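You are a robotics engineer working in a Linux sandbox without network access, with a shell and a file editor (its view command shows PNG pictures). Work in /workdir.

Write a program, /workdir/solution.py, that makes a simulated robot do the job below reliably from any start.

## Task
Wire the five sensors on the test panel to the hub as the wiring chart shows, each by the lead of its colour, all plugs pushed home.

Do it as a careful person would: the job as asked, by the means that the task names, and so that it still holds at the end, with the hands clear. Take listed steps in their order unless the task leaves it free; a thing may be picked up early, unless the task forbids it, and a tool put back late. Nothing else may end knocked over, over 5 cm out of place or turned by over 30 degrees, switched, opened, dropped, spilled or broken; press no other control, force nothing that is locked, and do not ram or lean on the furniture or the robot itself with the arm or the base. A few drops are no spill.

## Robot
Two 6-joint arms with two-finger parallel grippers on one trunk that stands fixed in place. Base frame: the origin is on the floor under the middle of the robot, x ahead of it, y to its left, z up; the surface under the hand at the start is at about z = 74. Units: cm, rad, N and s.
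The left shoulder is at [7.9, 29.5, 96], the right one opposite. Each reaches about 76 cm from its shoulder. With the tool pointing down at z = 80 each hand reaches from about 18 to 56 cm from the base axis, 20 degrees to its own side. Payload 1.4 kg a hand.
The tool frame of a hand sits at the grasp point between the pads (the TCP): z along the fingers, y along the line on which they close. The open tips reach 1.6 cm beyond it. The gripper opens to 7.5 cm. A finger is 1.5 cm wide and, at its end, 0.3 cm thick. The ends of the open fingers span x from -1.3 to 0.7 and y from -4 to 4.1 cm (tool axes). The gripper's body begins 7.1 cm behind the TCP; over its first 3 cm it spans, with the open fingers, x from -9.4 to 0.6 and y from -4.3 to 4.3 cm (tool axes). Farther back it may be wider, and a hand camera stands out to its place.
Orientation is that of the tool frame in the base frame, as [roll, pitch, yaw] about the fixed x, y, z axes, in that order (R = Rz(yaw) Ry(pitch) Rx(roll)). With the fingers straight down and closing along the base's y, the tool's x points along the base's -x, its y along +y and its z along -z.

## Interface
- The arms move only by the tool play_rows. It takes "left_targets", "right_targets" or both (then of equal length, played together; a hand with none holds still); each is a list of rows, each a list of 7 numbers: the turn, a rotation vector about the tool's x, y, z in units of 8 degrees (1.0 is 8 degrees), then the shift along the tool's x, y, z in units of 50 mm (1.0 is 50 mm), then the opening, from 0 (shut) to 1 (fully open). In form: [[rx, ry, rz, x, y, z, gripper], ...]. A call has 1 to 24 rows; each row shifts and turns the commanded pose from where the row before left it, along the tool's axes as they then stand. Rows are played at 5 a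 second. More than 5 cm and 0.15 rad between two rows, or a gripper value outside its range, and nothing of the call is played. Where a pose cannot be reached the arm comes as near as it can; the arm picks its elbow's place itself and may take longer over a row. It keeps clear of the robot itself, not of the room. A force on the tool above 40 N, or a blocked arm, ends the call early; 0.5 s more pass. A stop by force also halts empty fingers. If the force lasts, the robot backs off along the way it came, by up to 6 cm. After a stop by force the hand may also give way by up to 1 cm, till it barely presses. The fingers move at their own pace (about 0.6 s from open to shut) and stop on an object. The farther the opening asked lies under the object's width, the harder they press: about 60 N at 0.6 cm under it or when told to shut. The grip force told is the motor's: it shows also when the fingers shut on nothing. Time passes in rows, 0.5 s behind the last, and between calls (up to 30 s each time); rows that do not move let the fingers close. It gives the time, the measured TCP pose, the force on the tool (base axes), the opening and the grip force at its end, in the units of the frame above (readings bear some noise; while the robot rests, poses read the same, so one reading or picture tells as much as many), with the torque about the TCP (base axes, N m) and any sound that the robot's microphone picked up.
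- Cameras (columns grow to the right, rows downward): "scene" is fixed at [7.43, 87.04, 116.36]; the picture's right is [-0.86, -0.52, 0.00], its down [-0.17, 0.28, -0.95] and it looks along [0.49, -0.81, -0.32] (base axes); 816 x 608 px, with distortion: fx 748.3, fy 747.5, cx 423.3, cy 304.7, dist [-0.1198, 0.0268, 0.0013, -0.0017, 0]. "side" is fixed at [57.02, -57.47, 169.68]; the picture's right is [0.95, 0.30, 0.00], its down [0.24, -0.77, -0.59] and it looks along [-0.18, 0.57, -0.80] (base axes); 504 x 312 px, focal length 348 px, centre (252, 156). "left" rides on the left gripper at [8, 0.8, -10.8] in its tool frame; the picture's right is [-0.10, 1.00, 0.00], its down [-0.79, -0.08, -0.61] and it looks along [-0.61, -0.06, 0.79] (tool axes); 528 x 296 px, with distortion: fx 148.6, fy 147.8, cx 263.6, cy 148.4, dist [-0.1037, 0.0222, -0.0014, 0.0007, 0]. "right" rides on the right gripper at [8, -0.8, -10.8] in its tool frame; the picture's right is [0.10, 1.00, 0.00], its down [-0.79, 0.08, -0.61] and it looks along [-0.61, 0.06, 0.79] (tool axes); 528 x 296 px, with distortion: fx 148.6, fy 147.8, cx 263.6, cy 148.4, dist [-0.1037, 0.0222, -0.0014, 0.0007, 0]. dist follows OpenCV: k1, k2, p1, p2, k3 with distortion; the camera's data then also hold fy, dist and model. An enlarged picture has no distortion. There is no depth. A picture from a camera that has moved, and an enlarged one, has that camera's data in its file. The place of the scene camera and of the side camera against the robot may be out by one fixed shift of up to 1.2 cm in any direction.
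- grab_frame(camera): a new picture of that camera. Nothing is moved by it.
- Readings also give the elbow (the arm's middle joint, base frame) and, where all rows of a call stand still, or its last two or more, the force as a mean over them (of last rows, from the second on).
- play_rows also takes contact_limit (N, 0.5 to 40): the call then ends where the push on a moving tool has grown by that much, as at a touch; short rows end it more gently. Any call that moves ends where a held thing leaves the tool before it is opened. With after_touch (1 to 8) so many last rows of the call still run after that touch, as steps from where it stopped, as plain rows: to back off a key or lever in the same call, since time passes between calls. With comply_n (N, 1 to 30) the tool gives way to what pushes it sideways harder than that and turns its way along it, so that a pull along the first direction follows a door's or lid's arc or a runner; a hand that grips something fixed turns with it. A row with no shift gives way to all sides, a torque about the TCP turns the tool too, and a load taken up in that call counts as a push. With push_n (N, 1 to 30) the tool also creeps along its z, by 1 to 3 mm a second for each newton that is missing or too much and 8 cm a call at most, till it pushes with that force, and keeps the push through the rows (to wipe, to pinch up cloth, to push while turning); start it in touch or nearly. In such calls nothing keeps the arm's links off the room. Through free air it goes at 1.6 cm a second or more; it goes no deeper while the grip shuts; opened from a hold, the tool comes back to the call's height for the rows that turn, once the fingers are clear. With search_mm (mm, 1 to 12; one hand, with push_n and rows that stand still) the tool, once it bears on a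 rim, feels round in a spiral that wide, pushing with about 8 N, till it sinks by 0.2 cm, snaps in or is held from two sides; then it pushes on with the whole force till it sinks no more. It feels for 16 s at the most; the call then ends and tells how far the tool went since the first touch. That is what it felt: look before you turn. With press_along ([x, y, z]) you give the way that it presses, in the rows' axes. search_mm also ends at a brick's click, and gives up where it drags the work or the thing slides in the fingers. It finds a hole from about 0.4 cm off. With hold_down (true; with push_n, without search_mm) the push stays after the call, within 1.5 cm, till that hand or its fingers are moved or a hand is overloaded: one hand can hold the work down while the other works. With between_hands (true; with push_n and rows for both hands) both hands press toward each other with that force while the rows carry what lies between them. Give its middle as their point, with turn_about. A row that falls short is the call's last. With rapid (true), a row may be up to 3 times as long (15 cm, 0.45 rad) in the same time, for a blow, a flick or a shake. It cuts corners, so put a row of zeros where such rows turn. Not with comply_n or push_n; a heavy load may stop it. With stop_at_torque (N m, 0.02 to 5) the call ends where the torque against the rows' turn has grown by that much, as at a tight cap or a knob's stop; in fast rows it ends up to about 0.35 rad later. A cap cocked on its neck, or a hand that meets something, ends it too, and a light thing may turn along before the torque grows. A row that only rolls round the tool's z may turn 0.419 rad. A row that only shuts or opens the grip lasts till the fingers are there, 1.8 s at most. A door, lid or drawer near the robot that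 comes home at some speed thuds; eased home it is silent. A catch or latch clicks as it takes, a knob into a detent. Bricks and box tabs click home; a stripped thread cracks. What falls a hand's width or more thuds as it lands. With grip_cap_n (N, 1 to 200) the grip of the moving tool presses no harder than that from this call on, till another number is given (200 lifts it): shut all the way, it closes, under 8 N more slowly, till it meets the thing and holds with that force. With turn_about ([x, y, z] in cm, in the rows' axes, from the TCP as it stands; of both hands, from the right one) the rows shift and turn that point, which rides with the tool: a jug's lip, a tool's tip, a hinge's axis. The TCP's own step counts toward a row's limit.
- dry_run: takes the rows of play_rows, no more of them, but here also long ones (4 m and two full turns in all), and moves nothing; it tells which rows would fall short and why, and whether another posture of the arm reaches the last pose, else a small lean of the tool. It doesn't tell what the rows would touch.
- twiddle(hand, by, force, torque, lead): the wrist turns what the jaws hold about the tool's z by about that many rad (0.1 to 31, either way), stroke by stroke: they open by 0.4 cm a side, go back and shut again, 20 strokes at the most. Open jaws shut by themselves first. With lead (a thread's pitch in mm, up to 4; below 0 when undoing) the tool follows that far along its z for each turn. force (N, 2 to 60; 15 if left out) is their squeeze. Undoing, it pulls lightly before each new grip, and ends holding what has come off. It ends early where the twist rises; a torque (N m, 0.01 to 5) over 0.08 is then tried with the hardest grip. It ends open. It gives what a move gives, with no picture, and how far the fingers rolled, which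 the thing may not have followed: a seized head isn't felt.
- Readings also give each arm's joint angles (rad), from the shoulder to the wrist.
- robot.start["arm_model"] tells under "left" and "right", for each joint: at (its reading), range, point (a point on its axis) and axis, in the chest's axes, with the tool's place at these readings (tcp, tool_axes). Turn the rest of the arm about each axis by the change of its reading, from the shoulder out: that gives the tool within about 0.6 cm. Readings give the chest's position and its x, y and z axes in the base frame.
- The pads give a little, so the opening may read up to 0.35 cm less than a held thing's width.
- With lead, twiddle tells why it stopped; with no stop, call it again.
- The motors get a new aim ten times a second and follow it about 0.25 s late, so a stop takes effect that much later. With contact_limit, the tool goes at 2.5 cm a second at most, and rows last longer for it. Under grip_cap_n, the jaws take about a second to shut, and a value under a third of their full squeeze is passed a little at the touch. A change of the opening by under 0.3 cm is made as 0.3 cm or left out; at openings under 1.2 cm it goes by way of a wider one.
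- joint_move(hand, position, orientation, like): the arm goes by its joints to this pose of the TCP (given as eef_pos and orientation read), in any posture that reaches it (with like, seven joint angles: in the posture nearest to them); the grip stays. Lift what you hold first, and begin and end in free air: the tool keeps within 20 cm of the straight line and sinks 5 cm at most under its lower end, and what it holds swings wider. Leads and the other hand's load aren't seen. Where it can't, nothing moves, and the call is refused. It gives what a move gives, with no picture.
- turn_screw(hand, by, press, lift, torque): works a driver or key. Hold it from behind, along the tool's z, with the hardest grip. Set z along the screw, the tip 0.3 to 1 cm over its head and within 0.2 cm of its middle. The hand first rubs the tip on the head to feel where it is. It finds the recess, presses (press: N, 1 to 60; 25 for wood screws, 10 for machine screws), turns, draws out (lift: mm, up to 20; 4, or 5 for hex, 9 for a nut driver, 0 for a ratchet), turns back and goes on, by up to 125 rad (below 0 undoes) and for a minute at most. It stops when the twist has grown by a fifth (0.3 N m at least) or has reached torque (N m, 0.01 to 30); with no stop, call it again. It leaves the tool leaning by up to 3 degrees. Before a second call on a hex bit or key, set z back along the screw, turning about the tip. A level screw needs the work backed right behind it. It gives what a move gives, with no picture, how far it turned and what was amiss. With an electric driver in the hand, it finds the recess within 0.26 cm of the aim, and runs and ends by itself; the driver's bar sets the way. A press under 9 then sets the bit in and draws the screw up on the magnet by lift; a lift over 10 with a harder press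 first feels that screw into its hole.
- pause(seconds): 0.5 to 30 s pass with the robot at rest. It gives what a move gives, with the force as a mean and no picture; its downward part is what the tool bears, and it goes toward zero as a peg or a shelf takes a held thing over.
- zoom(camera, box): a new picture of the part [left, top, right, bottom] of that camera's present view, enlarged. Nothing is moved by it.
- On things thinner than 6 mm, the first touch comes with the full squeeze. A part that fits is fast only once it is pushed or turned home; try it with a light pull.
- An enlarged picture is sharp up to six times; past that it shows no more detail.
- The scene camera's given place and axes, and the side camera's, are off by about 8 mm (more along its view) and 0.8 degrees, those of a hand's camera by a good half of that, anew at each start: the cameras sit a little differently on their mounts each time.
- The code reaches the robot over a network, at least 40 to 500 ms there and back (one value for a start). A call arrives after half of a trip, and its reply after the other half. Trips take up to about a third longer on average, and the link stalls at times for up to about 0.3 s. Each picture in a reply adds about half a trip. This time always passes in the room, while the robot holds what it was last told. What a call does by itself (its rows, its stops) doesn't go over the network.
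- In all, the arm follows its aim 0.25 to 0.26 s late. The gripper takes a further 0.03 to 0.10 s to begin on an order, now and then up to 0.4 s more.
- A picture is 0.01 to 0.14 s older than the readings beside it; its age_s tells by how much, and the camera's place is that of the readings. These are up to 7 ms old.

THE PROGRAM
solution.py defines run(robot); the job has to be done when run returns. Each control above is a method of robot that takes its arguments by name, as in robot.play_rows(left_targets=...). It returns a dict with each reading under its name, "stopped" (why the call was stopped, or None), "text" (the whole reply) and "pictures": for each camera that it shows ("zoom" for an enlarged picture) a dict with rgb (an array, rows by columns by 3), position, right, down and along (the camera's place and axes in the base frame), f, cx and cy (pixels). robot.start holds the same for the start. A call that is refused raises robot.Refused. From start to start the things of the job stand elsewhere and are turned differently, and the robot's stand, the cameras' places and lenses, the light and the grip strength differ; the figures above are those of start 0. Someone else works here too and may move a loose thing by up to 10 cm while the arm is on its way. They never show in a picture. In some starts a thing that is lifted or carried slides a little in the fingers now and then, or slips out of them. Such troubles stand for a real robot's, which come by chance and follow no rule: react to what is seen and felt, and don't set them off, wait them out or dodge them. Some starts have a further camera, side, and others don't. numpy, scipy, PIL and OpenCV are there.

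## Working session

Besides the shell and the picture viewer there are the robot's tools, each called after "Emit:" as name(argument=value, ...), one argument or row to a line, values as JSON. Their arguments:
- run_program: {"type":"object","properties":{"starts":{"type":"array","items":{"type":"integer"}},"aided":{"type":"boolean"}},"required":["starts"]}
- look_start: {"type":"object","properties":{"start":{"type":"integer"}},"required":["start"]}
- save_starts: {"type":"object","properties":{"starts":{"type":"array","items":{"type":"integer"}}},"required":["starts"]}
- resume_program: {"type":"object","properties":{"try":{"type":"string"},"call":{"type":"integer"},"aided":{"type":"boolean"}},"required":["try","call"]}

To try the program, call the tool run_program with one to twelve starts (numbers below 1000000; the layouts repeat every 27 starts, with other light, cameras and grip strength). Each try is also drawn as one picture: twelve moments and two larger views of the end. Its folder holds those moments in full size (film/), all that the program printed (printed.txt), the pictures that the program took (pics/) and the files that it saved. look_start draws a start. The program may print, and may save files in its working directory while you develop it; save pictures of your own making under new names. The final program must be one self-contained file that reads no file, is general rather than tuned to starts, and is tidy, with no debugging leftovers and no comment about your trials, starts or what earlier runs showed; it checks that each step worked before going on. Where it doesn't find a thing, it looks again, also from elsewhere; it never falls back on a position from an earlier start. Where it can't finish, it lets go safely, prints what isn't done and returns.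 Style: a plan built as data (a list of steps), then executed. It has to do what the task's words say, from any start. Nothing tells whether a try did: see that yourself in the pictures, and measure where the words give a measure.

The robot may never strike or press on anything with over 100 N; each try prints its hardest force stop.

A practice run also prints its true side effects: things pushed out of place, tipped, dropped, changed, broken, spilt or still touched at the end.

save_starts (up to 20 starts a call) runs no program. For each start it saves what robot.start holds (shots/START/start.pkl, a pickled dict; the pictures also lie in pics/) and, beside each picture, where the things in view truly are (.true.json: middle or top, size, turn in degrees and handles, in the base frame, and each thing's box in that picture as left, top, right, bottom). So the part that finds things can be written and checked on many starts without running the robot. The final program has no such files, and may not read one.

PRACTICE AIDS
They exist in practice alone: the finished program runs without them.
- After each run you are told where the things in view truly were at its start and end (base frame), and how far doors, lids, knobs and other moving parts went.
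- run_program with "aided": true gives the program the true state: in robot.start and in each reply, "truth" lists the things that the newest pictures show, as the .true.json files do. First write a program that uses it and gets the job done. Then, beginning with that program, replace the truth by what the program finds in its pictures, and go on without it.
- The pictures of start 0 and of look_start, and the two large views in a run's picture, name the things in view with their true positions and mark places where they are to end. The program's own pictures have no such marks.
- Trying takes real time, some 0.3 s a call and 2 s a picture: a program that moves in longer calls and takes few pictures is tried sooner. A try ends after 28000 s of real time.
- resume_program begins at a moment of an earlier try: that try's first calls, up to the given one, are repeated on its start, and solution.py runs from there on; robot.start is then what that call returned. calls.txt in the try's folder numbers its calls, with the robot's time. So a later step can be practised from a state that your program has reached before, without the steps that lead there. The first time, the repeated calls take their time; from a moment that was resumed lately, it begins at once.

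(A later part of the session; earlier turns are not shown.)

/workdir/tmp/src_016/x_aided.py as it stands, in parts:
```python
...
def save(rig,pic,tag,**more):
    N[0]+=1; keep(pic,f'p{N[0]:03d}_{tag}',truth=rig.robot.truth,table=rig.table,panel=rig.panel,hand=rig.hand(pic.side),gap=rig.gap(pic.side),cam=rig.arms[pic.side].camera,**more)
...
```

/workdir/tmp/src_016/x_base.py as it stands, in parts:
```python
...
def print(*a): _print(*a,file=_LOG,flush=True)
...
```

```bash
cd /workdir && python3 -c "
from PIL import Image
ims=[Image.open(f'runs/032_start436/film/{n}.png').convert('RGB') for n in ('07_563s','08_700s','09_818s','11_1121s')]
w,h=ims[0].size
print(w,h)
o=Image.new('RGB',(2*w,2*h))
for i,im in enumerate(ims): o.paste(im.resize((w,h)),((i%2)*w,(i//2)*h))
o.save('tmp/v436.png')
"; cat src/f_bench.py
```

```text
640 400


Sighting = namedtuple("Sighting", "colour plug picture")
Load = namedtuple("Load", "side colour grasp gap")
TILT = rad(38)
OVER_ALL = 15.0
HOME, EMPTY = 0.18, np.inf
TRUNK_BOX = ([-30.0, -40.0, 0.0], [13.5, 40.0, 130.0])
STATIONS = [(-10, 0), (-10, 24), (-10, -24), (-10, 44), (-10, -44), (8, 36), (8, -40),
            (-20, 12), (-20, -12), (-20, 36), (-20, -36), (-3, 12), (-3, -12)]


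def grasp_of(tilt=TILT, along=0.0, yaw=0.0):
    """The pose of a hand in the frame of the plug that it holds."""
    axes = tool_axes(yaw, tilt)
    return pose(axes, [along, 0, -0.7] - 0.1 * heading(yaw) - axes @ FINGERTIP)


def along_of(grasp):
    return carry(grasp, FINGERTIP)[0]


GRASP = grasp_of()


def hand_outline(opening):
    """Points on the fingers, the body and the camera of a hand, in its own frame."""
    tips = np.array([[x, y * (opening / 2 + 0.3), 1.5] for x in (0.6, -1.2) for y in (-1, 1)])
    roots = np.array([[x, y * 4.3, -7.1] for x in (0.6, -9.4) for y in (-1, 1)])
    body = list(product((-9.4, -6, -2.7, 0.6), (-4.5, 0, 4.5), (-7.1, -10.5, -14, -18)))
    camera = [*product((6, 10), (-2.5, 2.5), (-9, -13)), (3.3, 0, -14)]
    return np.r_[np.linspace(tips, roots, 8).reshape(-1, 3), body, camera]


class Bench:
    """What is known of the things on the table, and how the hands get about among them and look at them."""

    def __init__(self, robot):
        self.rig = Rig(robot)
        self.chart, self.wiring, self.seated, self.load = None, {}, {}, None
        self.plugs = {colour: [] for colour in COLOURS}
        self.hints, self.laid, self.misses = {}, {}, []
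        self.proud, self.overview = {}, None

    @property
    def wanted(self):
        """The colour that the chart asks for in each socket."""
        return {socket: colour for colour, sockets in self.wiring.items() for socket in sockets}

    def at(self, x, y, height):
        """The point at this place before the panel and this height over the table."""
        return carry(self.rig.panel, [x, y, height - SOCKET_HEIGHT])

    def place_of(self, frame):
        return carry(inverse(self.rig.panel), frame[:3, 3]) + SOCKET_HEIGHT * UP

    def yaw_of(self, frame):
        return yaw_of(inverse(self.rig.panel) @ frame)

    def lying(self, x, y, height=RADIUS, yaw=0.0, pitch=0.0):
        """The pose of a plug at this place before the panel."""
        return aimed(self.at(x, y, height), yaw_of(self.rig.panel) + yaw, pitch)

    def seat(self, socket, out=0.0, up=0.0):
        return self.lying(-NOSE - out, SOCKETS[socket], SOCKET_HEIGHT + up)

    def boxes(self):
        fixed = [(np.eye(4), TRUNK_BOX), (self.rig.panel, PANEL_BOX)] + [(self.chart, CHART_BOX)] * (self.chart is not None)
        return fixed + [(self.seat(socket), ([-3.5, -0.9, -0.9], [2.2, 0.9, 0.9])) for socket in self.seated]

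    def is_free(self, side, hand, room=0.06):
        """Whether an arm reaches a pose without touching the trunk, the panel, the chart or a seated plug."""
        points = carry(hand, hand_outline(3.0))
        for frame, (low, high) in self.boxes():
            local = carry(inverse(frame), points)
            if ((local > low) & (local < high)).all(1).any():
                return False
        return self.rig.reaches(side, hand, room)

    def blocked(self, side, hands, room=0.03):
        """How many poses on the way through these an arm cannot take."""
        return sum(not self.is_free(side, hand, room) for hand in sweep(hands, 5))

    def sides_for(self, point):
        return sorted(SIDES, key=lambda side: -SIDES[side] * point[1])

    def travel(self, side, goal, opening=None):
        """Take an empty hand to a pose, over everything on the table, with the other hand out of the way."""
        other = "left" if side == "right" else "right"
        if np.linalg.norm(self.rig.hand(other)[:3, 3] - self.parking(other)[:3, 3]) > 4:
            self.cross(other, self.parking(other))
        self.cross(side, goal, opening)

    def parking(self, side):
        return stance([28, 42 * SIDES[side], self.rig.table + 22], 0, 0)

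    def gate(self, side, hand):
        """A pose above everything on the table from which an arm gets straight to this one."""
        inward = unit((self.rig.arms[side].points[0] - hand[:3, 3]) * [1, 1, 0])
        gates = [shifted(hand, UP * max(0, self.rig.table + height - hand[2, 3]) + inward * way)
                 for way in (0, 4, -4, 8) for height in (OVER_ALL, 11)]
        return next((gate for gate in gates if not self.blocked(side, [hand, gate])), gates[0])

    def route(self, side, goal):
        here = self.rig.hand(side)
        if np.linalg.norm(here[:2, 3] - goal[:2, 3]) < 2 and abs(wrap(lean_of(here)[0] - lean_of(goal)[0])) < 0.3:
            return [here, goal]
        start, end = self.gate(side, here), self.gate(side, goal)
        middles = [stance([38, np.mean([start[1, 3], end[1, 3]] + [25 * SIDES[side]] * weight), self.rig.table + 19], 0, rad(tilt))
                   for weight in (1, 4) for tilt in (20, 38)]
        ways = [[start, end]] + [[start, middle, end] for middle in middles]
        way = next((way for way in ways if not self.blocked(side, way)), None)
        return [here, *(way or min(ways, key=lambda way: self.blocked(side, way, 0.0))), goal]

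    def cross(self, side, goal, opening=None):
        for _ in range(3):
            stop = self.rig.move(side, *sweep(self.route(side, goal), 4.2), opening=opening, step=4.8)
            if stop:
                raise Failed(f"the {side} hand was stopped on its way ({stop})")
            if np.linalg.norm(self.rig.hand(side)[:3, 3] - goal[:3, 3]) < 3:
                return
        raise Failed(f"the {side} hand did not get where it was sent")

    def look_down(self, point):
        """A picture of the table about a point, from above."""
        for side, (share, tilt) in product(self.sides_for(point), ((0, 0), (0.5, 0), (0.5, 10), (1, 10), (1, 20))):
            arm = self.rig.arms[side]
            yaw = share * np.arctan2(*(point - arm.points[0])[1::-1])
            eye = point + 28 * (UP - heading(yaw) * np.tan(rad(15 + tilt)))
            goal = stance(eye - tool_axes(yaw, rad(tilt)) @ arm.camera[:3, 3], yaw, rad(tilt))
            if self.is_free(side, goal):
                self.travel(side, goal, opening=2.4)
                self.overview = self.rig.look(side, point, 2.2)
                return self.overview
        return None

    def sightings(self, picture, colour):
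        """The loose plugs of a colour in a picture just taken, each confirmed by an enlarged one."""
        rig, eye, hand = self.rig, picture.frame[:3, 3], self.rig.hand(picture.side)

        def visible(points):
            start, ends = carry(inverse(hand), eye), carry(inverse(hand), points)
            _, y, z = (start + (ends - start) * (FINGERTIP[0] - start[0]) / np.minimum(ends[:, :1] - start[0], -1e-3)).T
            hidden = (z < 1.8) & (abs(y) < rig.gap(picture.side) / 2 + 1.2 - 0.4 * z)
            return ~np.any([hidden] + [crosses(*box, eye, points) for box in self.boxes()], 0)

        found = []
        for _, rough in find_plugs(picture, colour, rig.table + RADIUS, visible)[:4]:
            close = rig.look(picture.side, rough[:3, 3], 5)
            score, plug = match_plug(close, colour, rough[:3, 3], yaw_of(rough) + rad(np.arange(-12, 13, 4.0)), 0.5)
            plug, clearness = fit_plug(close, colour, plug)
            if score > 0.6 and clearness > 0.4 and score + clearness > 1.25:
                found.append((score + clearness, Sighting(colour, plug, close)))
            if sum(merit > 1.5 for merit, _ in found) >= self.loose_ends(colour):
                break
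        return [sighting for _, sighting in sorted(found, key=lambda pair: -pair[0])]

    def loose_ends(self, colour):
        return 2 - list(self.seated.values()).count(colour)

    def others(self, plug, colours=COLOURS):
        """The loose plugs of these colours, as last seen, but for this one."""
        return [other for colour in colours for other in self.plugs[colour] if np.linalg.norm((other - plug)[:3, 3]) > 1.4]

    def note(self, found, new):
        """Add those sightings to a list that show further plugs."""
        for sighting in new:
            if all(np.linalg.norm(sighting.plug[:3, 3] - old.plug[:3, 3]) > 1.4 for old in found):
                found.append(sighting)
        del found[self.loose_ends(found[0].colour) if found else 0:]

    def search(self, colour):
        """The loose plugs of a colour, looked for where they should be and then all over the table."""
        hint = self.hints.get(colour, self.at(-10, 0, 0)) * [1, 1, 0] + self.rig.table * UP
        points = [hint, hint + [-6, 7, 0]] + sorted((self.at(x, y, 0) for x, y in STATIONS), key=lambda p: np.linalg.norm(p - hint))
        found = []
        for point in points:
            was_found = bool(found)
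            picture = self.look_down(found[0].plug[:3, 3] - [2, 0, RADIUS] if found else point)
            self.note(found, self.sightings(picture, colour) if picture else [])
            if was_found or len(found) == self.loose_ends(colour):
                self.remember(colour, found)
                return found
        raise Failed(f"no loose {colour} plug is to be seen")

    def remember(self, colour, found):
        self.plugs[colour] = [sighting.plug for sighting in found]
        self.hints[colour] = np.mean([plug[:3, 3] for plug in self.plugs[colour]], 0)

    def depth_in(self, picture, socket, colour):
        """How far a plug of this colour stands out from its seat: EMPTY if the socket is open, None if it is hidden."""
        across = carry(self.seat(socket), [[[NOSE, y, 0] for y in (-0.6, -0.15, 0, 0.15, 0.6)]])
        grey = sample(picture.smooth.max(2), picture.project(across))[0]
        is_open = grey[1:4].mean() < 0.7 * grey[::4].mean()
        fits = [fit_plug(picture, colour, self.seat(socket, out)) for out in (0, 0.8)]
        plug, clearness = max(fits, key=lambda fit: fit[1])
        x, y, _ = (inverse(self.seat(socket)) @ plug)[:3, 3]
        is_home = abs(x) < 0.33 and abs(y) < 0.3 and clearness > 0.25 and not is_open
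        is_part_way = -1.3 < x <= -0.33 and abs(y) < 0.4 and clearness > 0.4
        if is_home or is_part_way:
            return -x
        return EMPTY if is_open else None
```

View /workdir/tmp/v436.png

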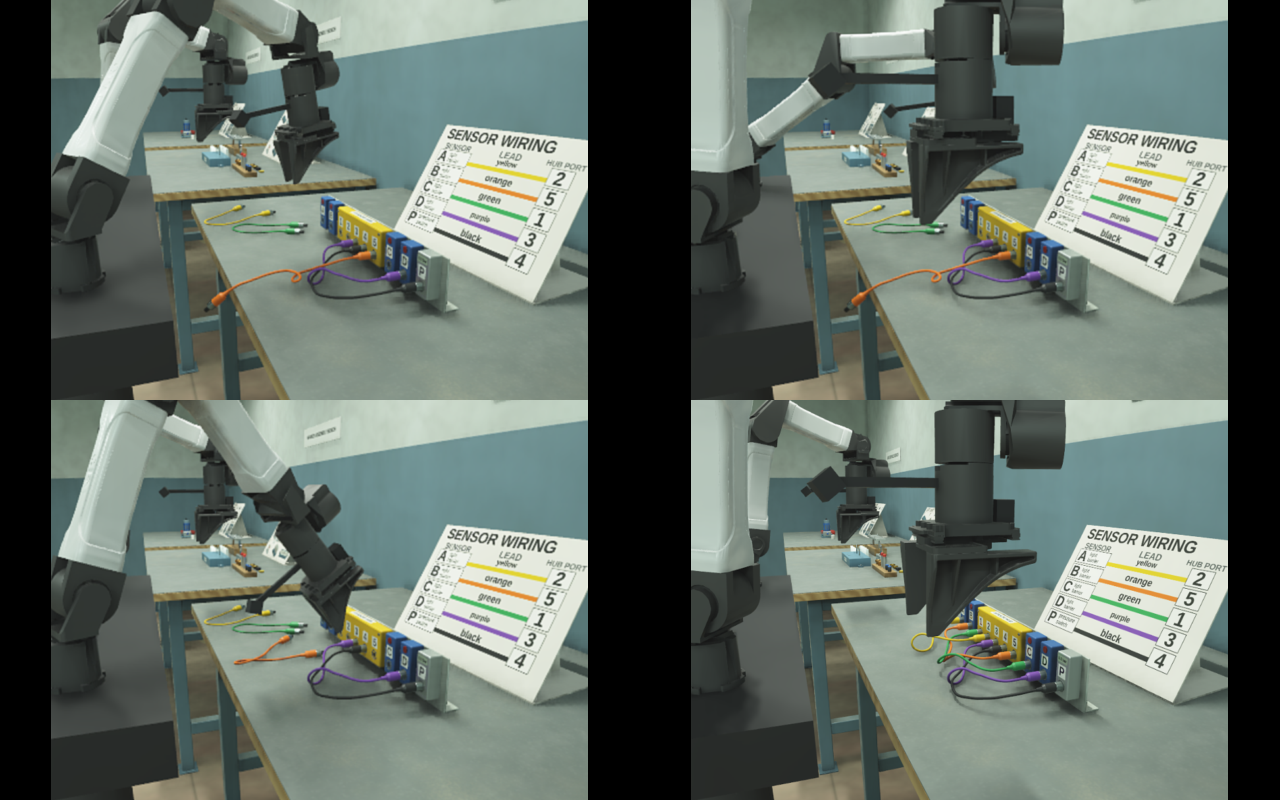

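Emit:
run_program(
  starts=[438,439,440,441,442,443,444,445,446,447,449,450],
)

```text
start 438: the program ran to its end; ended at 609 s after 449 calls; force stops 0; side effects: none; picture: runs/033_start438/film.png
truly, at the start (base frame, cm): yellow lead middle [31.8, -7.6, 74.3]; yellow plug middle [42.4, -7.3, 74.7], turned -104.0 degrees; yellow plug middle [41.1, -12.7, 74.7], turned -104.0 degrees; orange lead middle [38.5, -37.0, 74.3]; orange plug middle [49.1, -38.2, 74.7], turned -112.0 degrees; orange plug middle [47.0, -43.4, 74.7], turned -112.0 degrees; green lead middle [36.7, 23.2, 74.3]; green plug middle [47.3, 22.7, 74.7], turned -108.0 degrees; green plug middle [45.6, 17.4, 74.7], turned -108.0 degrees; purple lead middle [33.4, 8.7, 74.3]; purple plug middle [44.0, 9.3, 74.7], turned -102.0 degrees; purple plug middle [42.8, 3.8, 74.7], turned -102.0 degrees; black lead middle [36.1, -25.7, 74.3]; black plug middle [46.6, -23.7, 74.7], turned -94.0 degrees; black plug middle [46.2, -29.3, 74.7], turned -94.0 degrees
truly, at the end (base frame, cm): yellow lead middle [39.3, 2.9, 76.8]; yellow plug middle [47.6, -3.7, 78.0], turned -89.0 degrees; yellow plug middle [47.6, 10.5, 78.0], turned -89.0 degrees; orange lead middle [39.0, -5.0, 76.4]; orange plug middle [47.6, 5.5, 78.0], turned -89.0 degrees; orange plug middle [47.6, -15.1, 78.0], turned -90.0 degrees; green lead middle [39.8, -10.2, 77.5]; green plug middle [47.6, -20.5, 78.0], turned -89.0 degrees; green plug middle [47.6, 0.1, 78.0], turned -90.0 degrees; purple lead middle [39.5, -16.7, 76.8]; purple plug middle [47.6, -25.5, 78.1], turned -90.0 degrees; purple plug middle [47.6, -7.5, 78.0], turned -89.0 degrees; black lead middle [38.7, -21.0, 76.4]; black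 plug middle [47.6, -11.3, 78.0], turned -89.0 degrees; black plug middle [47.6, -30.5, 78.0], turned -90.0 degrees
move_lead yellow 36.0 51.0 - the fingers stopped 0.9 cm short of the yellow plug

start 439: the program ran to its end; ended at 671 s after 460 calls; force stops 0; side effects: none; picture: runs/033_start439/film.png
truly, at the start (base frame, cm): yellow lead middle [40.8, -11.9, 74.3]; yellow plug middle [51.2, -9.5, 74.7], turned -92.0 degrees; yellow plug middle [50.9, -15.1, 74.7], turned -92.0 degrees; orange lead middle [42.8, -36.8, 74.3]; orange plug middle [53.4, -36.6, 74.7], turned -104.0 degrees; orange plug middle [52.1, -42.0, 74.7], turned -104.0 degrees; green lead middle [36.5, 21.1, 74.3]; green plug middle [47.1, 19.7, 74.7], turned -112.0 degrees; green plug middle [45.0, 14.6, 74.7], turned -112.0 degrees; purple lead middle [39.8, 5.5, 74.3]; purple plug middle [50.2, 7.9, 74.7], turned -92.0 degrees; purple plug middle [50.0, 2.3, 74.7], turned -92.0 degrees; black lead middle [41.7, -28.0, 74.3]; black plug middle [51.6, -24.0, 74.7], turned -83.0 degrees; black plug middle [52.3, -29.5, 74.7], turned -83.0 degrees
truly, at the end (base frame, cm): yellow lead middle [43.0, 3.2, 76.4]; yellow plug middle [52.6, 10.5, 78.0], turned -90.0 degrees; yellow plug middle [52.6, -3.7, 78.0], turned -89.0 degrees; orange lead middle [44.0, -5.0, 76.5]; orange plug middle [52.6, 5.5, 78.0], turned -90.0 degrees; orange plug middle [52.6, -15.1, 78.0], turned -90.0 degrees; green lead middle [44.8, -10.2, 77.5]; green plug middle [52.6, -20.5, 78.0], turned -90.0 degrees; green plug middle [52.6, 0.1, 78.0], turned -89.0 degrees; purple lead middle [44.5, -16.7, 76.8]; purple plug middle [52.6, -25.5, 78.1], turned -90.0 degrees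; purple plug middle [52.6, -7.5, 78.0], turned -89.0 degrees; black lead middle [43.7, -21.0, 76.4]; black plug middle [52.6, -11.3, 78.0], turned -89.0 degrees; black plug middle [52.6, -30.5, 78.0], turned -90.0 degrees
calibrate right - the right camera does not show its fingertips clearly

start 440: the program ran to its end; ended at 630 s after 468 calls; force stops 0; side effects: none; picture: runs/033_start440/film.png
truly, at the start (base frame, cm): yellow lead middle [36.5, -6.8, 74.3]; yellow plug middle [46.0, -1.9, 74.7], turned -78.0 degrees; yellow plug middle [47.1, -7.4, 74.7], turned -78.0 degrees; orange lead middle [39.9, -29.6, 74.3]; orange plug middle [50.2, -32.4, 74.7], turned -120.0 degrees; orange plug middle [47.4, -37.2, 74.7], turned -120.0 degrees; green lead middle [36.7, 25.6, 74.3]; green plug middle [47.3, 26.2, 74.7], turned -102.0 degrees; green plug middle [46.1, 20.7, 74.7], turned -102.0 degrees; purple lead middle [33.1, 10.0, 74.3]; purple plug middle [43.7, 9.0, 74.7], turned -111.0 degrees; purple plug middle [41.7, 3.8, 74.7], turned -111.0 degrees; black lead middle [32.2, -14.9, 74.3]; black plug middle [42.6, -12.8, 74.7], turned -94.0 degrees; black plug middle [42.3, -18.4, 74.7], turned -94.0 degrees
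truly, at the end (base frame, cm): yellow lead middle [39.2, 8.1, 76.8]; yellow plug middle [47.6, 1.3, 78.0], turned -91.0 degrees; yellow plug middle [47.6, 15.5, 78.0], turned -90.0 degrees; orange lead middle [39.0, 0.0, 76.5]; orange plug middle [47.6, 10.5, 78.0], turned -90.0 degrees; orange plug middle [47.6, -10.1, 78.0], turned -91.0 degrees; green lead middle [39.8, -5.2, 77.5]; green plug middle [47.6, -15.5, 78.0], turned -90.0 degrees; green plug middle [47.6, 5.1, 78.0], turned -90.0 degrees; purple lead middle [39.5, -11.7, 76.8]; purple plug middle [47.6, -20.5, 78.0], turned -90.0 degrees; purple plug middle [47.6, -2.5, 78.0], turned -89.0 degrees; black lead middle [38.7, -16.0, 76.4]; black plug middle [47.6, -6.3, 78.0], turned -90.0 degrees; black plug middle [47.6, -25.5, 78.0], turned -91.0 degrees

start 441: the program ran to its end; ended at 706 s after 493 calls; force stops 1, the hardest at 40 N; side effects: none; picture: runs/033_start441/film.png
truly, at the start (base frame, cm): yellow lead middle [35.0, -12.5, 74.3]; yellow plug middle [44.8, -8.4, 74.7], turned -83.0 degrees; yellow plug middle [45.6, -13.9, 74.7], turned -83.0 degrees; orange lead middle [32.5, -40.4, 74.3]; orange plug middle [42.4, -36.5, 74.7], turned -83.0 degrees; orange plug middle [43.1, -42.0, 74.7], turned -83.0 degrees; green lead middle [49.6, 25.4, 74.3]; green plug middle [60.2, 26.3, 74.7], turned -101.0 degrees; green plug middle [59.2, 20.7, 74.7], turned -100.0 degrees; purple lead middle [36.5, 1.6, 74.3]; purple plug middle [43.8, 9.4, 74.7], turned -58.0 degrees; purple plug middle [46.7, 4.6, 74.7], turned -58.0 degrees; black lead middle [34.4, -29.6, 74.3]; black plug middle [41.6, -21.7, 74.7], turned -57.0 degrees; black plug middle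 [44.6, -26.4, 74.7], turned -57.0 degrees
truly, at the end (base frame, cm): yellow lead middle [39.2, 3.1, 76.7]; yellow plug middle [47.6, -3.7, 78.0], turned -91.0 degrees; yellow plug middle [47.7, 10.5, 78.0], turned -90.0 degrees; orange lead middle [39.0, -5.0, 76.3]; orange plug middle [47.6, 5.5, 78.0], turned -90.0 degrees; orange plug middle [47.6, -15.1, 78.0], turned -91.0 degrees; green lead middle [39.7, -10.2, 77.3]; green plug middle [47.6, -20.5, 78.0], turned -90.0 degrees; green plug middle [47.6, 0.1, 78.0], turned -90.0 degrees; purple lead middle [39.5, -16.6, 76.8]; purple plug middle [47.6, -25.5, 78.0], turned -91.0 degrees; purple plug middle [47.6, -7.5, 78.0], turned -90.0 degrees; black lead middle [38.7, -21.0, 76.3]; black plug middle [47.6, -11.3, 78.0], turned -90.0 degrees; black plug middle [47.6, -30.5, 78.0], turned -91.0 degrees

start 442: the program ran to its end; ended at 684 s after 443 calls; force stops 0; side effects: none; picture: runs/033_start442/film.png
truly, at the start (base frame, cm): yellow lead middle [29.7, -1.6, 74.3]; yellow plug middle [40.3, -3.1, 74.7], turned -113.0 degrees; yellow plug middle [38.1, -8.3, 74.7], turned -113.0 degrees; orange lead middle [29.4, -35.3, 74.3]; orange plug middle [40.0, -36.0, 74.7], turned -109.0 degrees; orange plug middle [38.2, -41.3, 74.7], turned -109.0 degrees; green lead middle [33.6, 25.7, 74.3]; green plug middle [42.0, 32.3, 74.7], turned -67.0 degrees; green plug middle [44.2, 27.2, 74.7], turned -67.0 degrees; purple lead middle [34.8, 11.9, 74.3]; purple plug middle [45.5, 11.4, 74.7], turned -108.0 degrees; purple plug middle [43.7, 6.0, 74.7], turned -108.0 degrees; black lead middle [30.2, -12.4, 74.3]; black plug middle [40.6, -14.7, 74.7], turned -118.0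 degrees; black plug middle [38.0, -19.7, 74.7], turned -118.0 degrees
truly, at the end (base frame, cm): yellow lead middle [39.2, 8.0, 76.7]; yellow plug middle [47.6, 1.3, 78.0], turned -90.0 degrees; yellow plug middle [47.6, 15.5, 78.0], turned -90.0 degrees; orange lead middle [39.0, 0.0, 76.4]; orange plug middle [47.6, 10.5, 78.0], turned -90.0 degrees; orange plug middle [47.6, -10.1, 78.0], turned -90.0 degrees; green lead middle [39.8, -5.2, 77.3]; green plug middle [47.6, -15.5, 78.0], turned -90.0 degrees; green plug middle [47.6, 5.1, 78.0], turned -89.0 degrees; purple lead middle [39.5, -11.6, 76.8]; purple plug middle [47.6, -20.5, 78.0], turned -90.0 degrees; purple plug middle [47.6, -2.5, 78.0], turned -90.0 degrees; black lead middle [38.7, -16.0, 76.3]; black plug middle [47.6, -6.3, 78.0], turned -90.0 degrees; black plug middle [47.6, -25.5, 78.0], turned -90.0 degrees
calibrate right - the right camera does not show its fingertips clearly
calibrate right - the right camera does not show its fingertips clearly

start 443: the program ran to its end; ended at 726 s after 459 calls; force stops 0; side effects: none; picture: runs/033_start443/film.png
truly, at the start (base frame, cm): yellow lead middle [30.3, -11.9, 74.3]; yellow plug middle [39.8, -7.1, 74.7], turned -79.0 degrees; yellow plug middle [40.9, -12.6, 74.7], turned -79.0 degrees; orange lead middle [39.4, -42.3, 74.3]; orange plug middle [49.2, -37.9, 74.7], turned -81.0 degrees; orange plug middle [50.1, -43.4, 74.7], turned -81.0 degrees; green lead middle [28.8, 24.2, 74.3]; green plug middle [39.5, 24.6, 74.7], turned -103.0 degrees; green plug middle [38.2, 19.1, 74.7], turned -103.0 degrees; purple lead middle [30.7, 6.8, 74.3]; purple plug middle [41.3, 5.9, 74.7], turned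 -110.0 degrees; purple plug middle [39.5, 0.7, 74.7], turned -110.0 degrees; black lead middle [33.6, -22.6, 74.3]; black plug middle [44.3, -23.1, 74.7], turned -108.0 degrees; black plug middle [42.6, -28.4, 74.7], turned -108.0 degrees; wiring chart middle [67.1, -4.0, 87.3], turned -93.0 degrees
truly, at the end (base frame, cm): yellow lead middle [39.2, 2.9, 76.7]; yellow plug middle [47.6, -3.7, 78.0], turned -90.0 degrees; yellow plug middle [47.6, 10.5, 78.0], turned -89.0 degrees; orange lead middle [39.0, -5.0, 76.3]; orange plug middle [47.6, 5.5, 78.0], turned -90.0 degrees; orange plug middle [47.6, -15.1, 78.0], turned -90.0 degrees; green lead middle [39.8, -10.2, 77.3]; green plug middle [47.6, -20.5, 78.0], turned -90.0 degrees; green plug middle [47.6, 0.1, 78.0], turned -90.0 degrees; purple lead middle [39.5, -16.7, 76.8]; purple plug middle [47.6, -25.5, 78.0], turned -89.0 degrees; purple plug middle [47.6, -7.5, 78.0], turned -90.0 degrees; black lead middle [38.7, -21.1, 76.3]; black plug middle [47.6, -11.3, 78.0], turned -89.0 degrees; black plug middle [47.6, -30.5, 78.0], turned -90.0 degrees

start 444: the program ran to its end; ended at 602 s after 448 calls; force stops 0; side effects: none; picture: runs/033_start444/film.png
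truly, at the start (base frame, cm): yellow lead middle [33.6, 3.4, 74.3]; yellow plug middle [44.0, 1.2, 74.7], turned -117.0 degrees; yellow plug middle [41.5, -3.8, 74.7], turned -117.0 degrees; orange lead middle [33.0, -22.8, 74.3]; orange plug middle [43.5, -24.8, 74.7], turned -117.0 degrees; orange plug middle [41.0, -29.8, 74.7], turned -117.0 degrees; green lead middle [32.3, 22.0, 74.3]; green plug middle [39.8, 29.1, 74.7], turned -64.0 degrees; green plug middle [43.2, 24.2, 74.7], turned -66.0 degrees; purple lead middle [32.2, 18.0, 74.5]; purple plug middle [42.5, 18.7, 74.8], turned -101.0 degrees; purple plug middle [42.2, 14.2, 74.7], turned -98.0 degrees; black lead middle [32.8, -14.1, 74.3]; black plug middle [43.1, -11.5, 74.7], turned -90.0 degrees; black plug middle [43.1, -17.1, 74.7], turned -90.0 degrees; wiring chart middle [71.1, -3.3, 87.3], turned -81.0 degrees
truly, at the end (base frame, cm): yellow lead middle [39.3, 13.0, 76.7]; yellow plug middle [47.7, 6.3, 78.0], turned -90.0 degrees; yellow plug middle [47.6, 20.5, 78.0], turned -90.0 degrees; orange lead middle [39.0, 5.0, 76.4]; orange plug middle [47.6, 15.5, 78.0], turned -90.0 degrees; orange plug middle [47.6, -5.1, 78.0], turned -90.0 degrees; green lead middle [39.8, -0.2, 77.3]; green plug middle [47.6, -10.5, 78.0], turned -90.0 degrees; green plug middle [47.6, 10.1, 78.0], turned -90.0 degrees; purple lead middle [39.5, -6.7, 76.8]; purple plug middle [47.6, -15.5, 78.0], turned -90.0 degrees; purple plug middle [47.6, 2.5, 78.0], turned -90.0 degrees; black lead middle [38.7, -11.0, 76.4]; black plug middle [47.6, -1.3, 78.0], turned -90.0 degrees; black plug middle [47.6, -20.5, 78.0], turned -90.0 degrees

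start 445: the program ran to its end; ended at 647 s after 444 calls; force stops 0; side effects: none; picture: runs/033_start445/film.png
truly, at the start (base frame, cm): yellow lead middle [34.8, -11.9, 74.3]; yellow plug middle [44.6, -7.9, 74.7], turned -83.0 degrees; yellow plug middle [45.4, -13.4, 74.7], turned -83.0 degrees; orange lead middle [42.1, -36.8, 74.3]; orange plug middle [52.3, -39.9, 74.7], turned -122.0 degrees; orange plug middle [49.4, -44.6, 74.7], turned -122.0 degrees; green lead middle [30.7, 19.3, 74.3]; green plug middle [41.3, 18.9, 74.7], turned -107.0 degrees; green plug middle [39.7, 13.6, 74.7], turned -107.0 degrees; purple lead middle [31.3, 1.4, 74.3]; purple plug middle [40.9, 6.2, 74.7], turned -79.0 degrees; purple plug middle [42.0, 0.7, 74.7], turned -79.0 degrees; black lead middle [31.6, -24.1, 74.3]; black plug middle [41.6, -20.6, 74.7], turned -85.0 degrees; black plug middle [42.1, -26.2, 74.7], turned -85.0 degrees; wiring chart middle [73.5, -22.2, 87.3], turned -83.0 degrees
truly, at the end (base frame, cm): yellow lead middle [39.2, 3.0, 76.7]; yellow plug middle [47.6, -3.7, 78.0], turned -90.0 degrees; yellow plug middle [47.6, 10.5, 78.0], turned -90.0 degrees; orange lead middle [39.0, -5.0, 76.4]; orange plug middle [47.6, 5.5, 78.0], turned -90.0 degrees; orange plug middle [47.6, -15.1, 78.0], turned -90.0 degrees; green lead middle [39.7, -10.2, 77.3]; green plug middle [47.6, -20.5, 78.0], turned -90.0 degrees; green plug middle [47.6, 0.1, 78.0], turned -89.0 degrees; purple lead middle [39.5, -16.7, 76.8]; purple plug middle [47.6, -25.5, 78.0], turned -90.0 degrees; purple plug middle [47.6, -7.5, 78.0], turned -89.0 degrees; black lead middle [38.7, -21.0, 76.4]; black plug middle [47.6, -11.3, 78.0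], turned -90.0 degrees; black plug middle [47.6, -30.5, 78.0], turned -90.0 degrees

start 446: the program ran to its end; ended at 562 s after 447 calls; force stops 0; side effects: none; picture: runs/033_start446/film.png
truly, at the start (base frame, cm): yellow lead middle [30.8, 4.1, 74.3]; yellow plug middle [41.4, 4.6, 74.7], turned -103.0 degrees; yellow plug middle [40.2, -0.9, 74.7], turned -103.0 degrees; orange lead middle [29.4, -27.8, 74.3]; orange plug middle [39.9, -25.5, 74.7], turned -93.0 degrees; orange plug middle [39.6, -31.1, 74.7], turned -93.0 degrees; green lead middle [32.9, 23.0, 74.3]; green plug middle [43.1, 25.9, 74.7], turned -89.0 degrees; green plug middle [43.2, 20.3, 74.7], turned -89.0 degrees; purple lead middle [28.6, 14.0, 74.3]; purple plug middle [39.0, 16.0, 74.7], turned -94.0 degrees; purple plug middle [38.6, 10.4, 74.7], turned -94.0 degrees; black lead middle [32.4, -18.4, 74.3]; black plug middle [42.0, -13.6, 74.7], turned -78.0 degrees; black plug middle [43.1, -19.1, 74.7], turned -78.0 degrees
truly, at the end (base frame, cm): yellow lead middle [39.2, 13.0, 76.7]; yellow plug middle [47.6, 6.3, 78.0], turned -90.0 degrees; yellow plug middle [47.6, 20.5, 78.0], turned -90.0 degrees; orange lead middle [39.0, 5.0, 76.4]; orange plug middle [47.6, 15.5, 78.0], turned -90.0 degrees; orange plug middle [47.6, -5.1, 78.0], turned -90.0 degrees; green lead middle [39.7, -0.2, 77.4]; green plug middle [47.6, -10.5, 78.0], turned -90.0 degrees; green plug middle [47.6, 10.1, 78.0], turned -90.0 degrees; purple lead middle [39.4, -6.8, 76.7]; purple plug middle [47.6, -15.5, 78.0], turned -90.0 degrees; purple plug middle [47.6, 2.5, 78.0], turned -89.0 degrees; black lead middle [38.7, -11.0, 76.3]; black plug middle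 [47.6, -1.3, 78.0], turned -90.0 degrees; black plug middle [47.6, -20.5, 78.0], turned -90.0 degrees

start 447: the program ran to its end; ended at 668 s after 485 calls; force stops 0; side effects: none; picture: runs/033_start447/film.png
truly, at the start (base frame, cm): yellow lead middle [40.9, 7.9, 74.3]; yellow plug middle [51.6, 9.6, 74.7], turned -99.0 degrees; yellow plug middle [50.7, 4.1, 74.7], turned -99.0 degrees; orange lead middle [34.0, -22.8, 74.3]; orange plug middle [44.5, -20.9, 74.7], turned -95.0 degrees; orange plug middle [44.0, -26.5, 74.7], turned -95.0 degrees; green lead middle [45.2, 32.8, 74.3]; green plug middle [52.7, 40.4, 74.7], turned -60.0 degrees; green plug middle [55.5, 35.5, 74.7], turned -60.0 degrees; purple lead middle [34.7, 19.0, 74.3]; purple plug middle [45.1, 16.9, 74.7], turned -116.0 degrees; purple plug middle [42.7, 11.9, 74.7], turned -116.0 degrees; black lead middle [39.6, -6.6, 74.3]; black plug middle [50.3, -5.7, 74.7], turned -100.0 degrees; black plug middle [49.3, -11.2, 74.7], turned -100.0 degrees
truly, at the end (base frame, cm): yellow lead middle [44.3, 18.0, 76.7]; yellow plug middle [52.6, 11.3, 78.0], turned -90.0 degrees; yellow plug middle [52.6, 25.5, 78.0], turned -90.0 degrees; orange lead middle [44.0, 10.0, 76.4]; orange plug middle [52.6, 20.5, 78.0], turned -89.0 degrees; orange plug middle [52.6, -0.1, 78.0], turned -90.0 degrees; green lead middle [44.7, 4.9, 77.3]; green plug middle [52.6, -5.5, 78.0], turned -91.0 degrees; green plug middle [52.6, 15.1, 78.0], turned -90.0 degrees; purple lead middle [44.5, -1.7, 76.8]; purple plug middle [52.6, -10.5, 78.0], turned -89.0 degrees; purple plug middle [52.6, 7.5, 78.0], turned -90.0 degrees; black lead middle [43.7, -6.0, 76.3];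 black plug middle [52.6, 3.7, 78.0], turned -90.0 degrees; black plug middle [52.6, -15.5, 78.0], turned -90.0 degrees

start 449: the program ran to its end; ended at 797 s after 465 calls; force stops 0; side effects: none; picture: runs/033_start449/film.png
truly, at the start (base frame, cm): yellow lead middle [38.3, 5.6, 74.3]; yellow plug middle [48.6, 8.4, 74.7], turned -90.0 degrees; yellow plug middle [48.6, 2.8, 74.7], turned -90.0 degrees; orange lead middle [40.0, -19.3, 74.3]; orange plug middle [50.2, -16.2, 74.7], turned -88.0 degrees; orange plug middle [50.3, -21.8, 74.7], turned -88.0 degrees; green lead middle [35.1, 30.2, 74.3]; green plug middle [45.5, 32.3, 74.7], turned -94.0 degrees; green plug middle [45.2, 26.7, 74.7], turned -94.0 degrees; purple lead middle [32.1, 18.7, 74.3]; purple plug middle [42.7, 17.3, 74.7], turned -112.0 degrees; purple plug middle [40.6, 12.2, 74.7], turned -112.0 degrees; black lead middle [39.1, -3.9, 74.3]; black plug middle [49.4, -1.2, 74.7], turned -90.0 degrees; black plug middle [49.4, -6.8, 74.7], turned -90.0 degrees
truly, at the end (base frame, cm): yellow lead middle [44.3, 18.0, 76.7]; yellow plug middle [52.6, 11.3, 78.0], turned -90.0 degrees; yellow plug middle [52.6, 25.5, 78.0], turned -90.0 degrees; orange lead middle [44.0, 10.0, 76.5]; orange plug middle [52.6, 20.5, 78.0], turned -89.0 degrees; orange plug middle [52.6, -0.1, 78.0], turned -91.0 degrees; green lead middle [44.7, 4.8, 77.3]; green plug middle [52.6, -5.5, 78.0], turned -90.0 degrees; green plug middle [52.6, 15.1, 78.0], turned -90.0 degrees; purple lead middle [44.5, -1.7, 76.8]; purple plug middle [52.6, -10.5, 78.0], turned -90.0 degrees; purple plug middle [52.6, 7.5, 78.0], turned -90.0 degrees; black lead middle [43.7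, -6.0, 76.4]; black plug middle [52.6, 3.7, 78.0], turned -90.0 degrees; black plug middle [52.6, -15.5, 78.0], turned -90.0 degrees

start 450: the program ran to its end; ended at 772 s after 484 calls; force stops 0; side effects: none; picture: runs/033_start450/film.png
truly, at the start (base frame, cm): yellow lead middle [39.7, -0.8, 74.5]; yellow plug middle [49.8, 1.8, 74.8], turned -91.0 degrees; yellow plug middle [50.2, -3.7, 74.7], turned -92.0 degrees; orange lead middle [38.1, -24.6, 74.3]; orange plug middle [48.7, -24.6, 74.7], turned -105.0 degrees; orange plug middle [47.3, -30.0, 74.7], turned -105.0 degrees; green lead middle [34.6, 32.6, 74.3]; green plug middle [44.7, 29.2, 74.7], turned -124.0 degrees; green plug middle [41.6, 24.6, 74.7], turned -124.0 degrees; purple lead middle [40.9, 5.2, 74.3]; purple plug middle [49.3, 11.8, 74.7], turned -66.0 degrees; purple plug middle [51.5, 6.7, 74.7], turned -67.0 degrees; black lead middle [41.4, -13.5, 74.3]; black plug middle [52.1, -13.7, 74.7], turned -106.0 degrees; black plug middle [50.5, -19.0, 74.7], turned -106.0 degrees
truly, at the end (base frame, cm): yellow lead middle [44.3, 13.0, 76.7]; yellow plug middle [52.6, 6.3, 78.0], turned -90.0 degrees; yellow plug middle [52.6, 20.5, 78.0], turned -89.0 degrees; orange lead middle [44.1, 4.9, 76.4]; orange plug middle [52.6, 15.5, 78.0], turned -89.0 degrees; orange plug middle [52.6, -5.1, 78.0], turned -90.0 degrees; green lead middle [44.7, -0.2, 77.3]; green plug middle [52.6, -10.5, 78.0], turned -90.0 degrees; green plug middle [52.6, 10.1, 78.0], turned -90.0 degrees; purple lead middle [44.5, -6.8, 76.8]; purple plug middle [52.6, -15.5, 78.0], turned -89.0 degrees; purple plug middle [52.6, 2.5, 78.0], turned -89.0 degrees; black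 lead middle [43.7, -11.0, 76.4]; black plug middle [52.6, -1.3, 78.0], turned -90.0 degrees; black plug middle [52.6, -20.5, 78.0], turned -90.0 degrees
```

View /workdir/runs/033_start441/film.png

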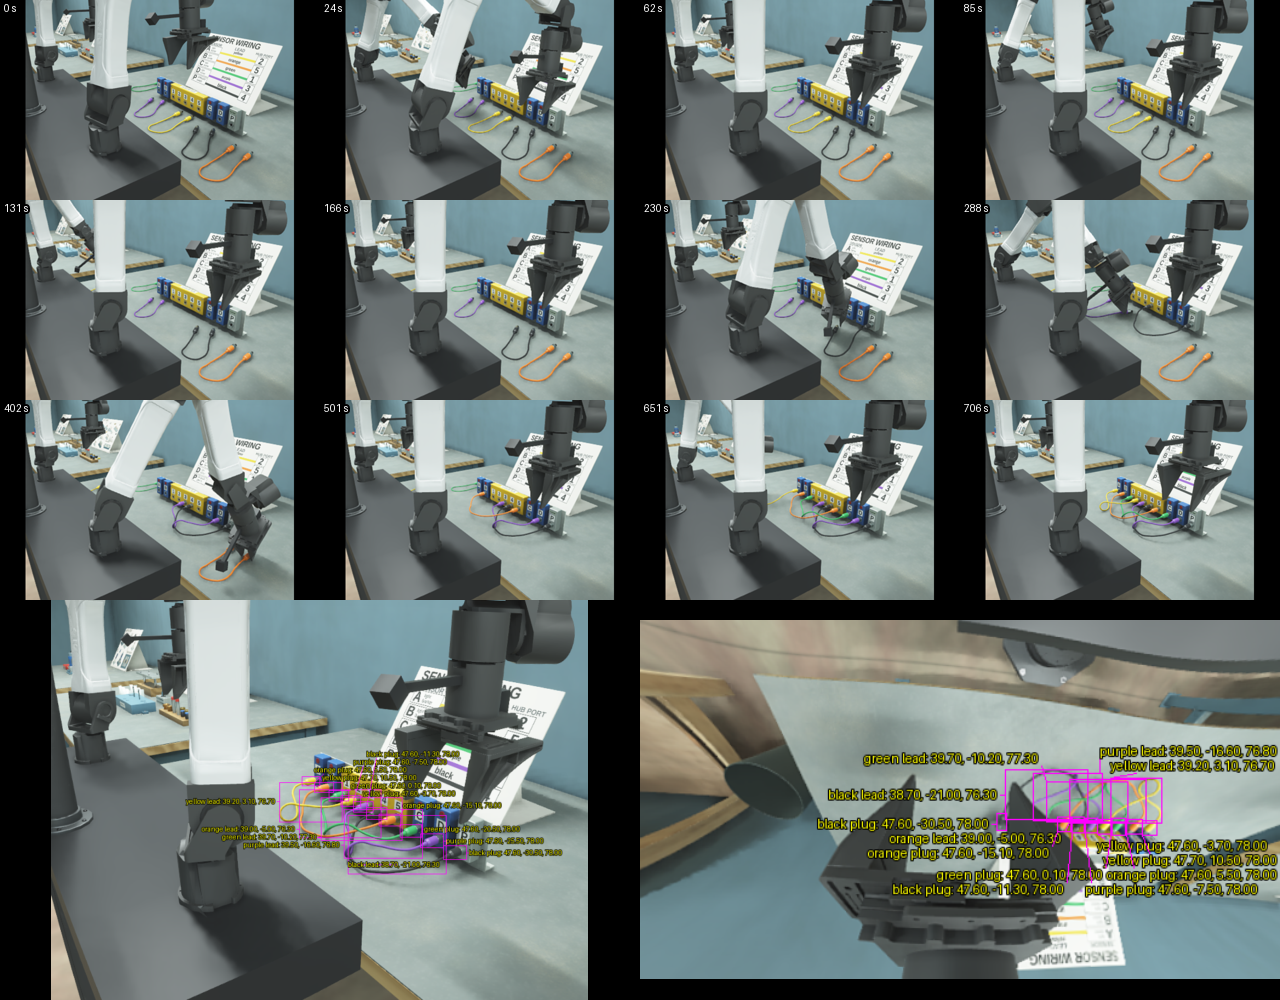

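```bash
cd /workdir && cmp solution.py runs/033_start450/solution.py && cmp solution.py runs/032_start457/solution.py && echo "same file as in both runs"; grep -nE "^(import|from) " solution.py; echo "--- file access / leftovers:"; grep -nE "open\(|imread|imwrite|np\.load|pickle|truth|\.save\(|TODO|debug" solution.py | grep -v is_open; echo "--- comments:"; grep -n "#" solution.py; echo "--- prints:"; grep -n "print(" solution.py; echo "--- Not done lines:"; grep -l "Not done" runs/03[23]_start*/printed.txt; grep -n -i -B1 -A1 "force\|stop" runs/033_start441/calls.txt | head
```

```text
same file as in both runs
7:from collections import namedtuple
8:from contextlib import suppress
9:from itertools import islice, permutations, product
11:import cv2
12:import numpy as np
13:from scipy import ndimage
14:from scipy.optimize import least_squares
15:from scipy.spatial.transform import Rotation
--- file access / leftovers:
--- comments:
163:# The panel's frame: origin in the middle hub port, x into the face, y to the left, z up.
565:# A plug's frame: origin in the middle of its coloured body, x toward its tip.
774:# The chart's frame: origin in the middle of its third bar, x to the right, y down the sheet.
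--- prints:
1583:                print(action.__name__, *arguments, "-", trouble)
1616:            print(f"Not done: socket {socket} is not wired.")
1618:            print(f"Not done: the plug in socket {socket} is not quite home.")
--- Not done lines:
```

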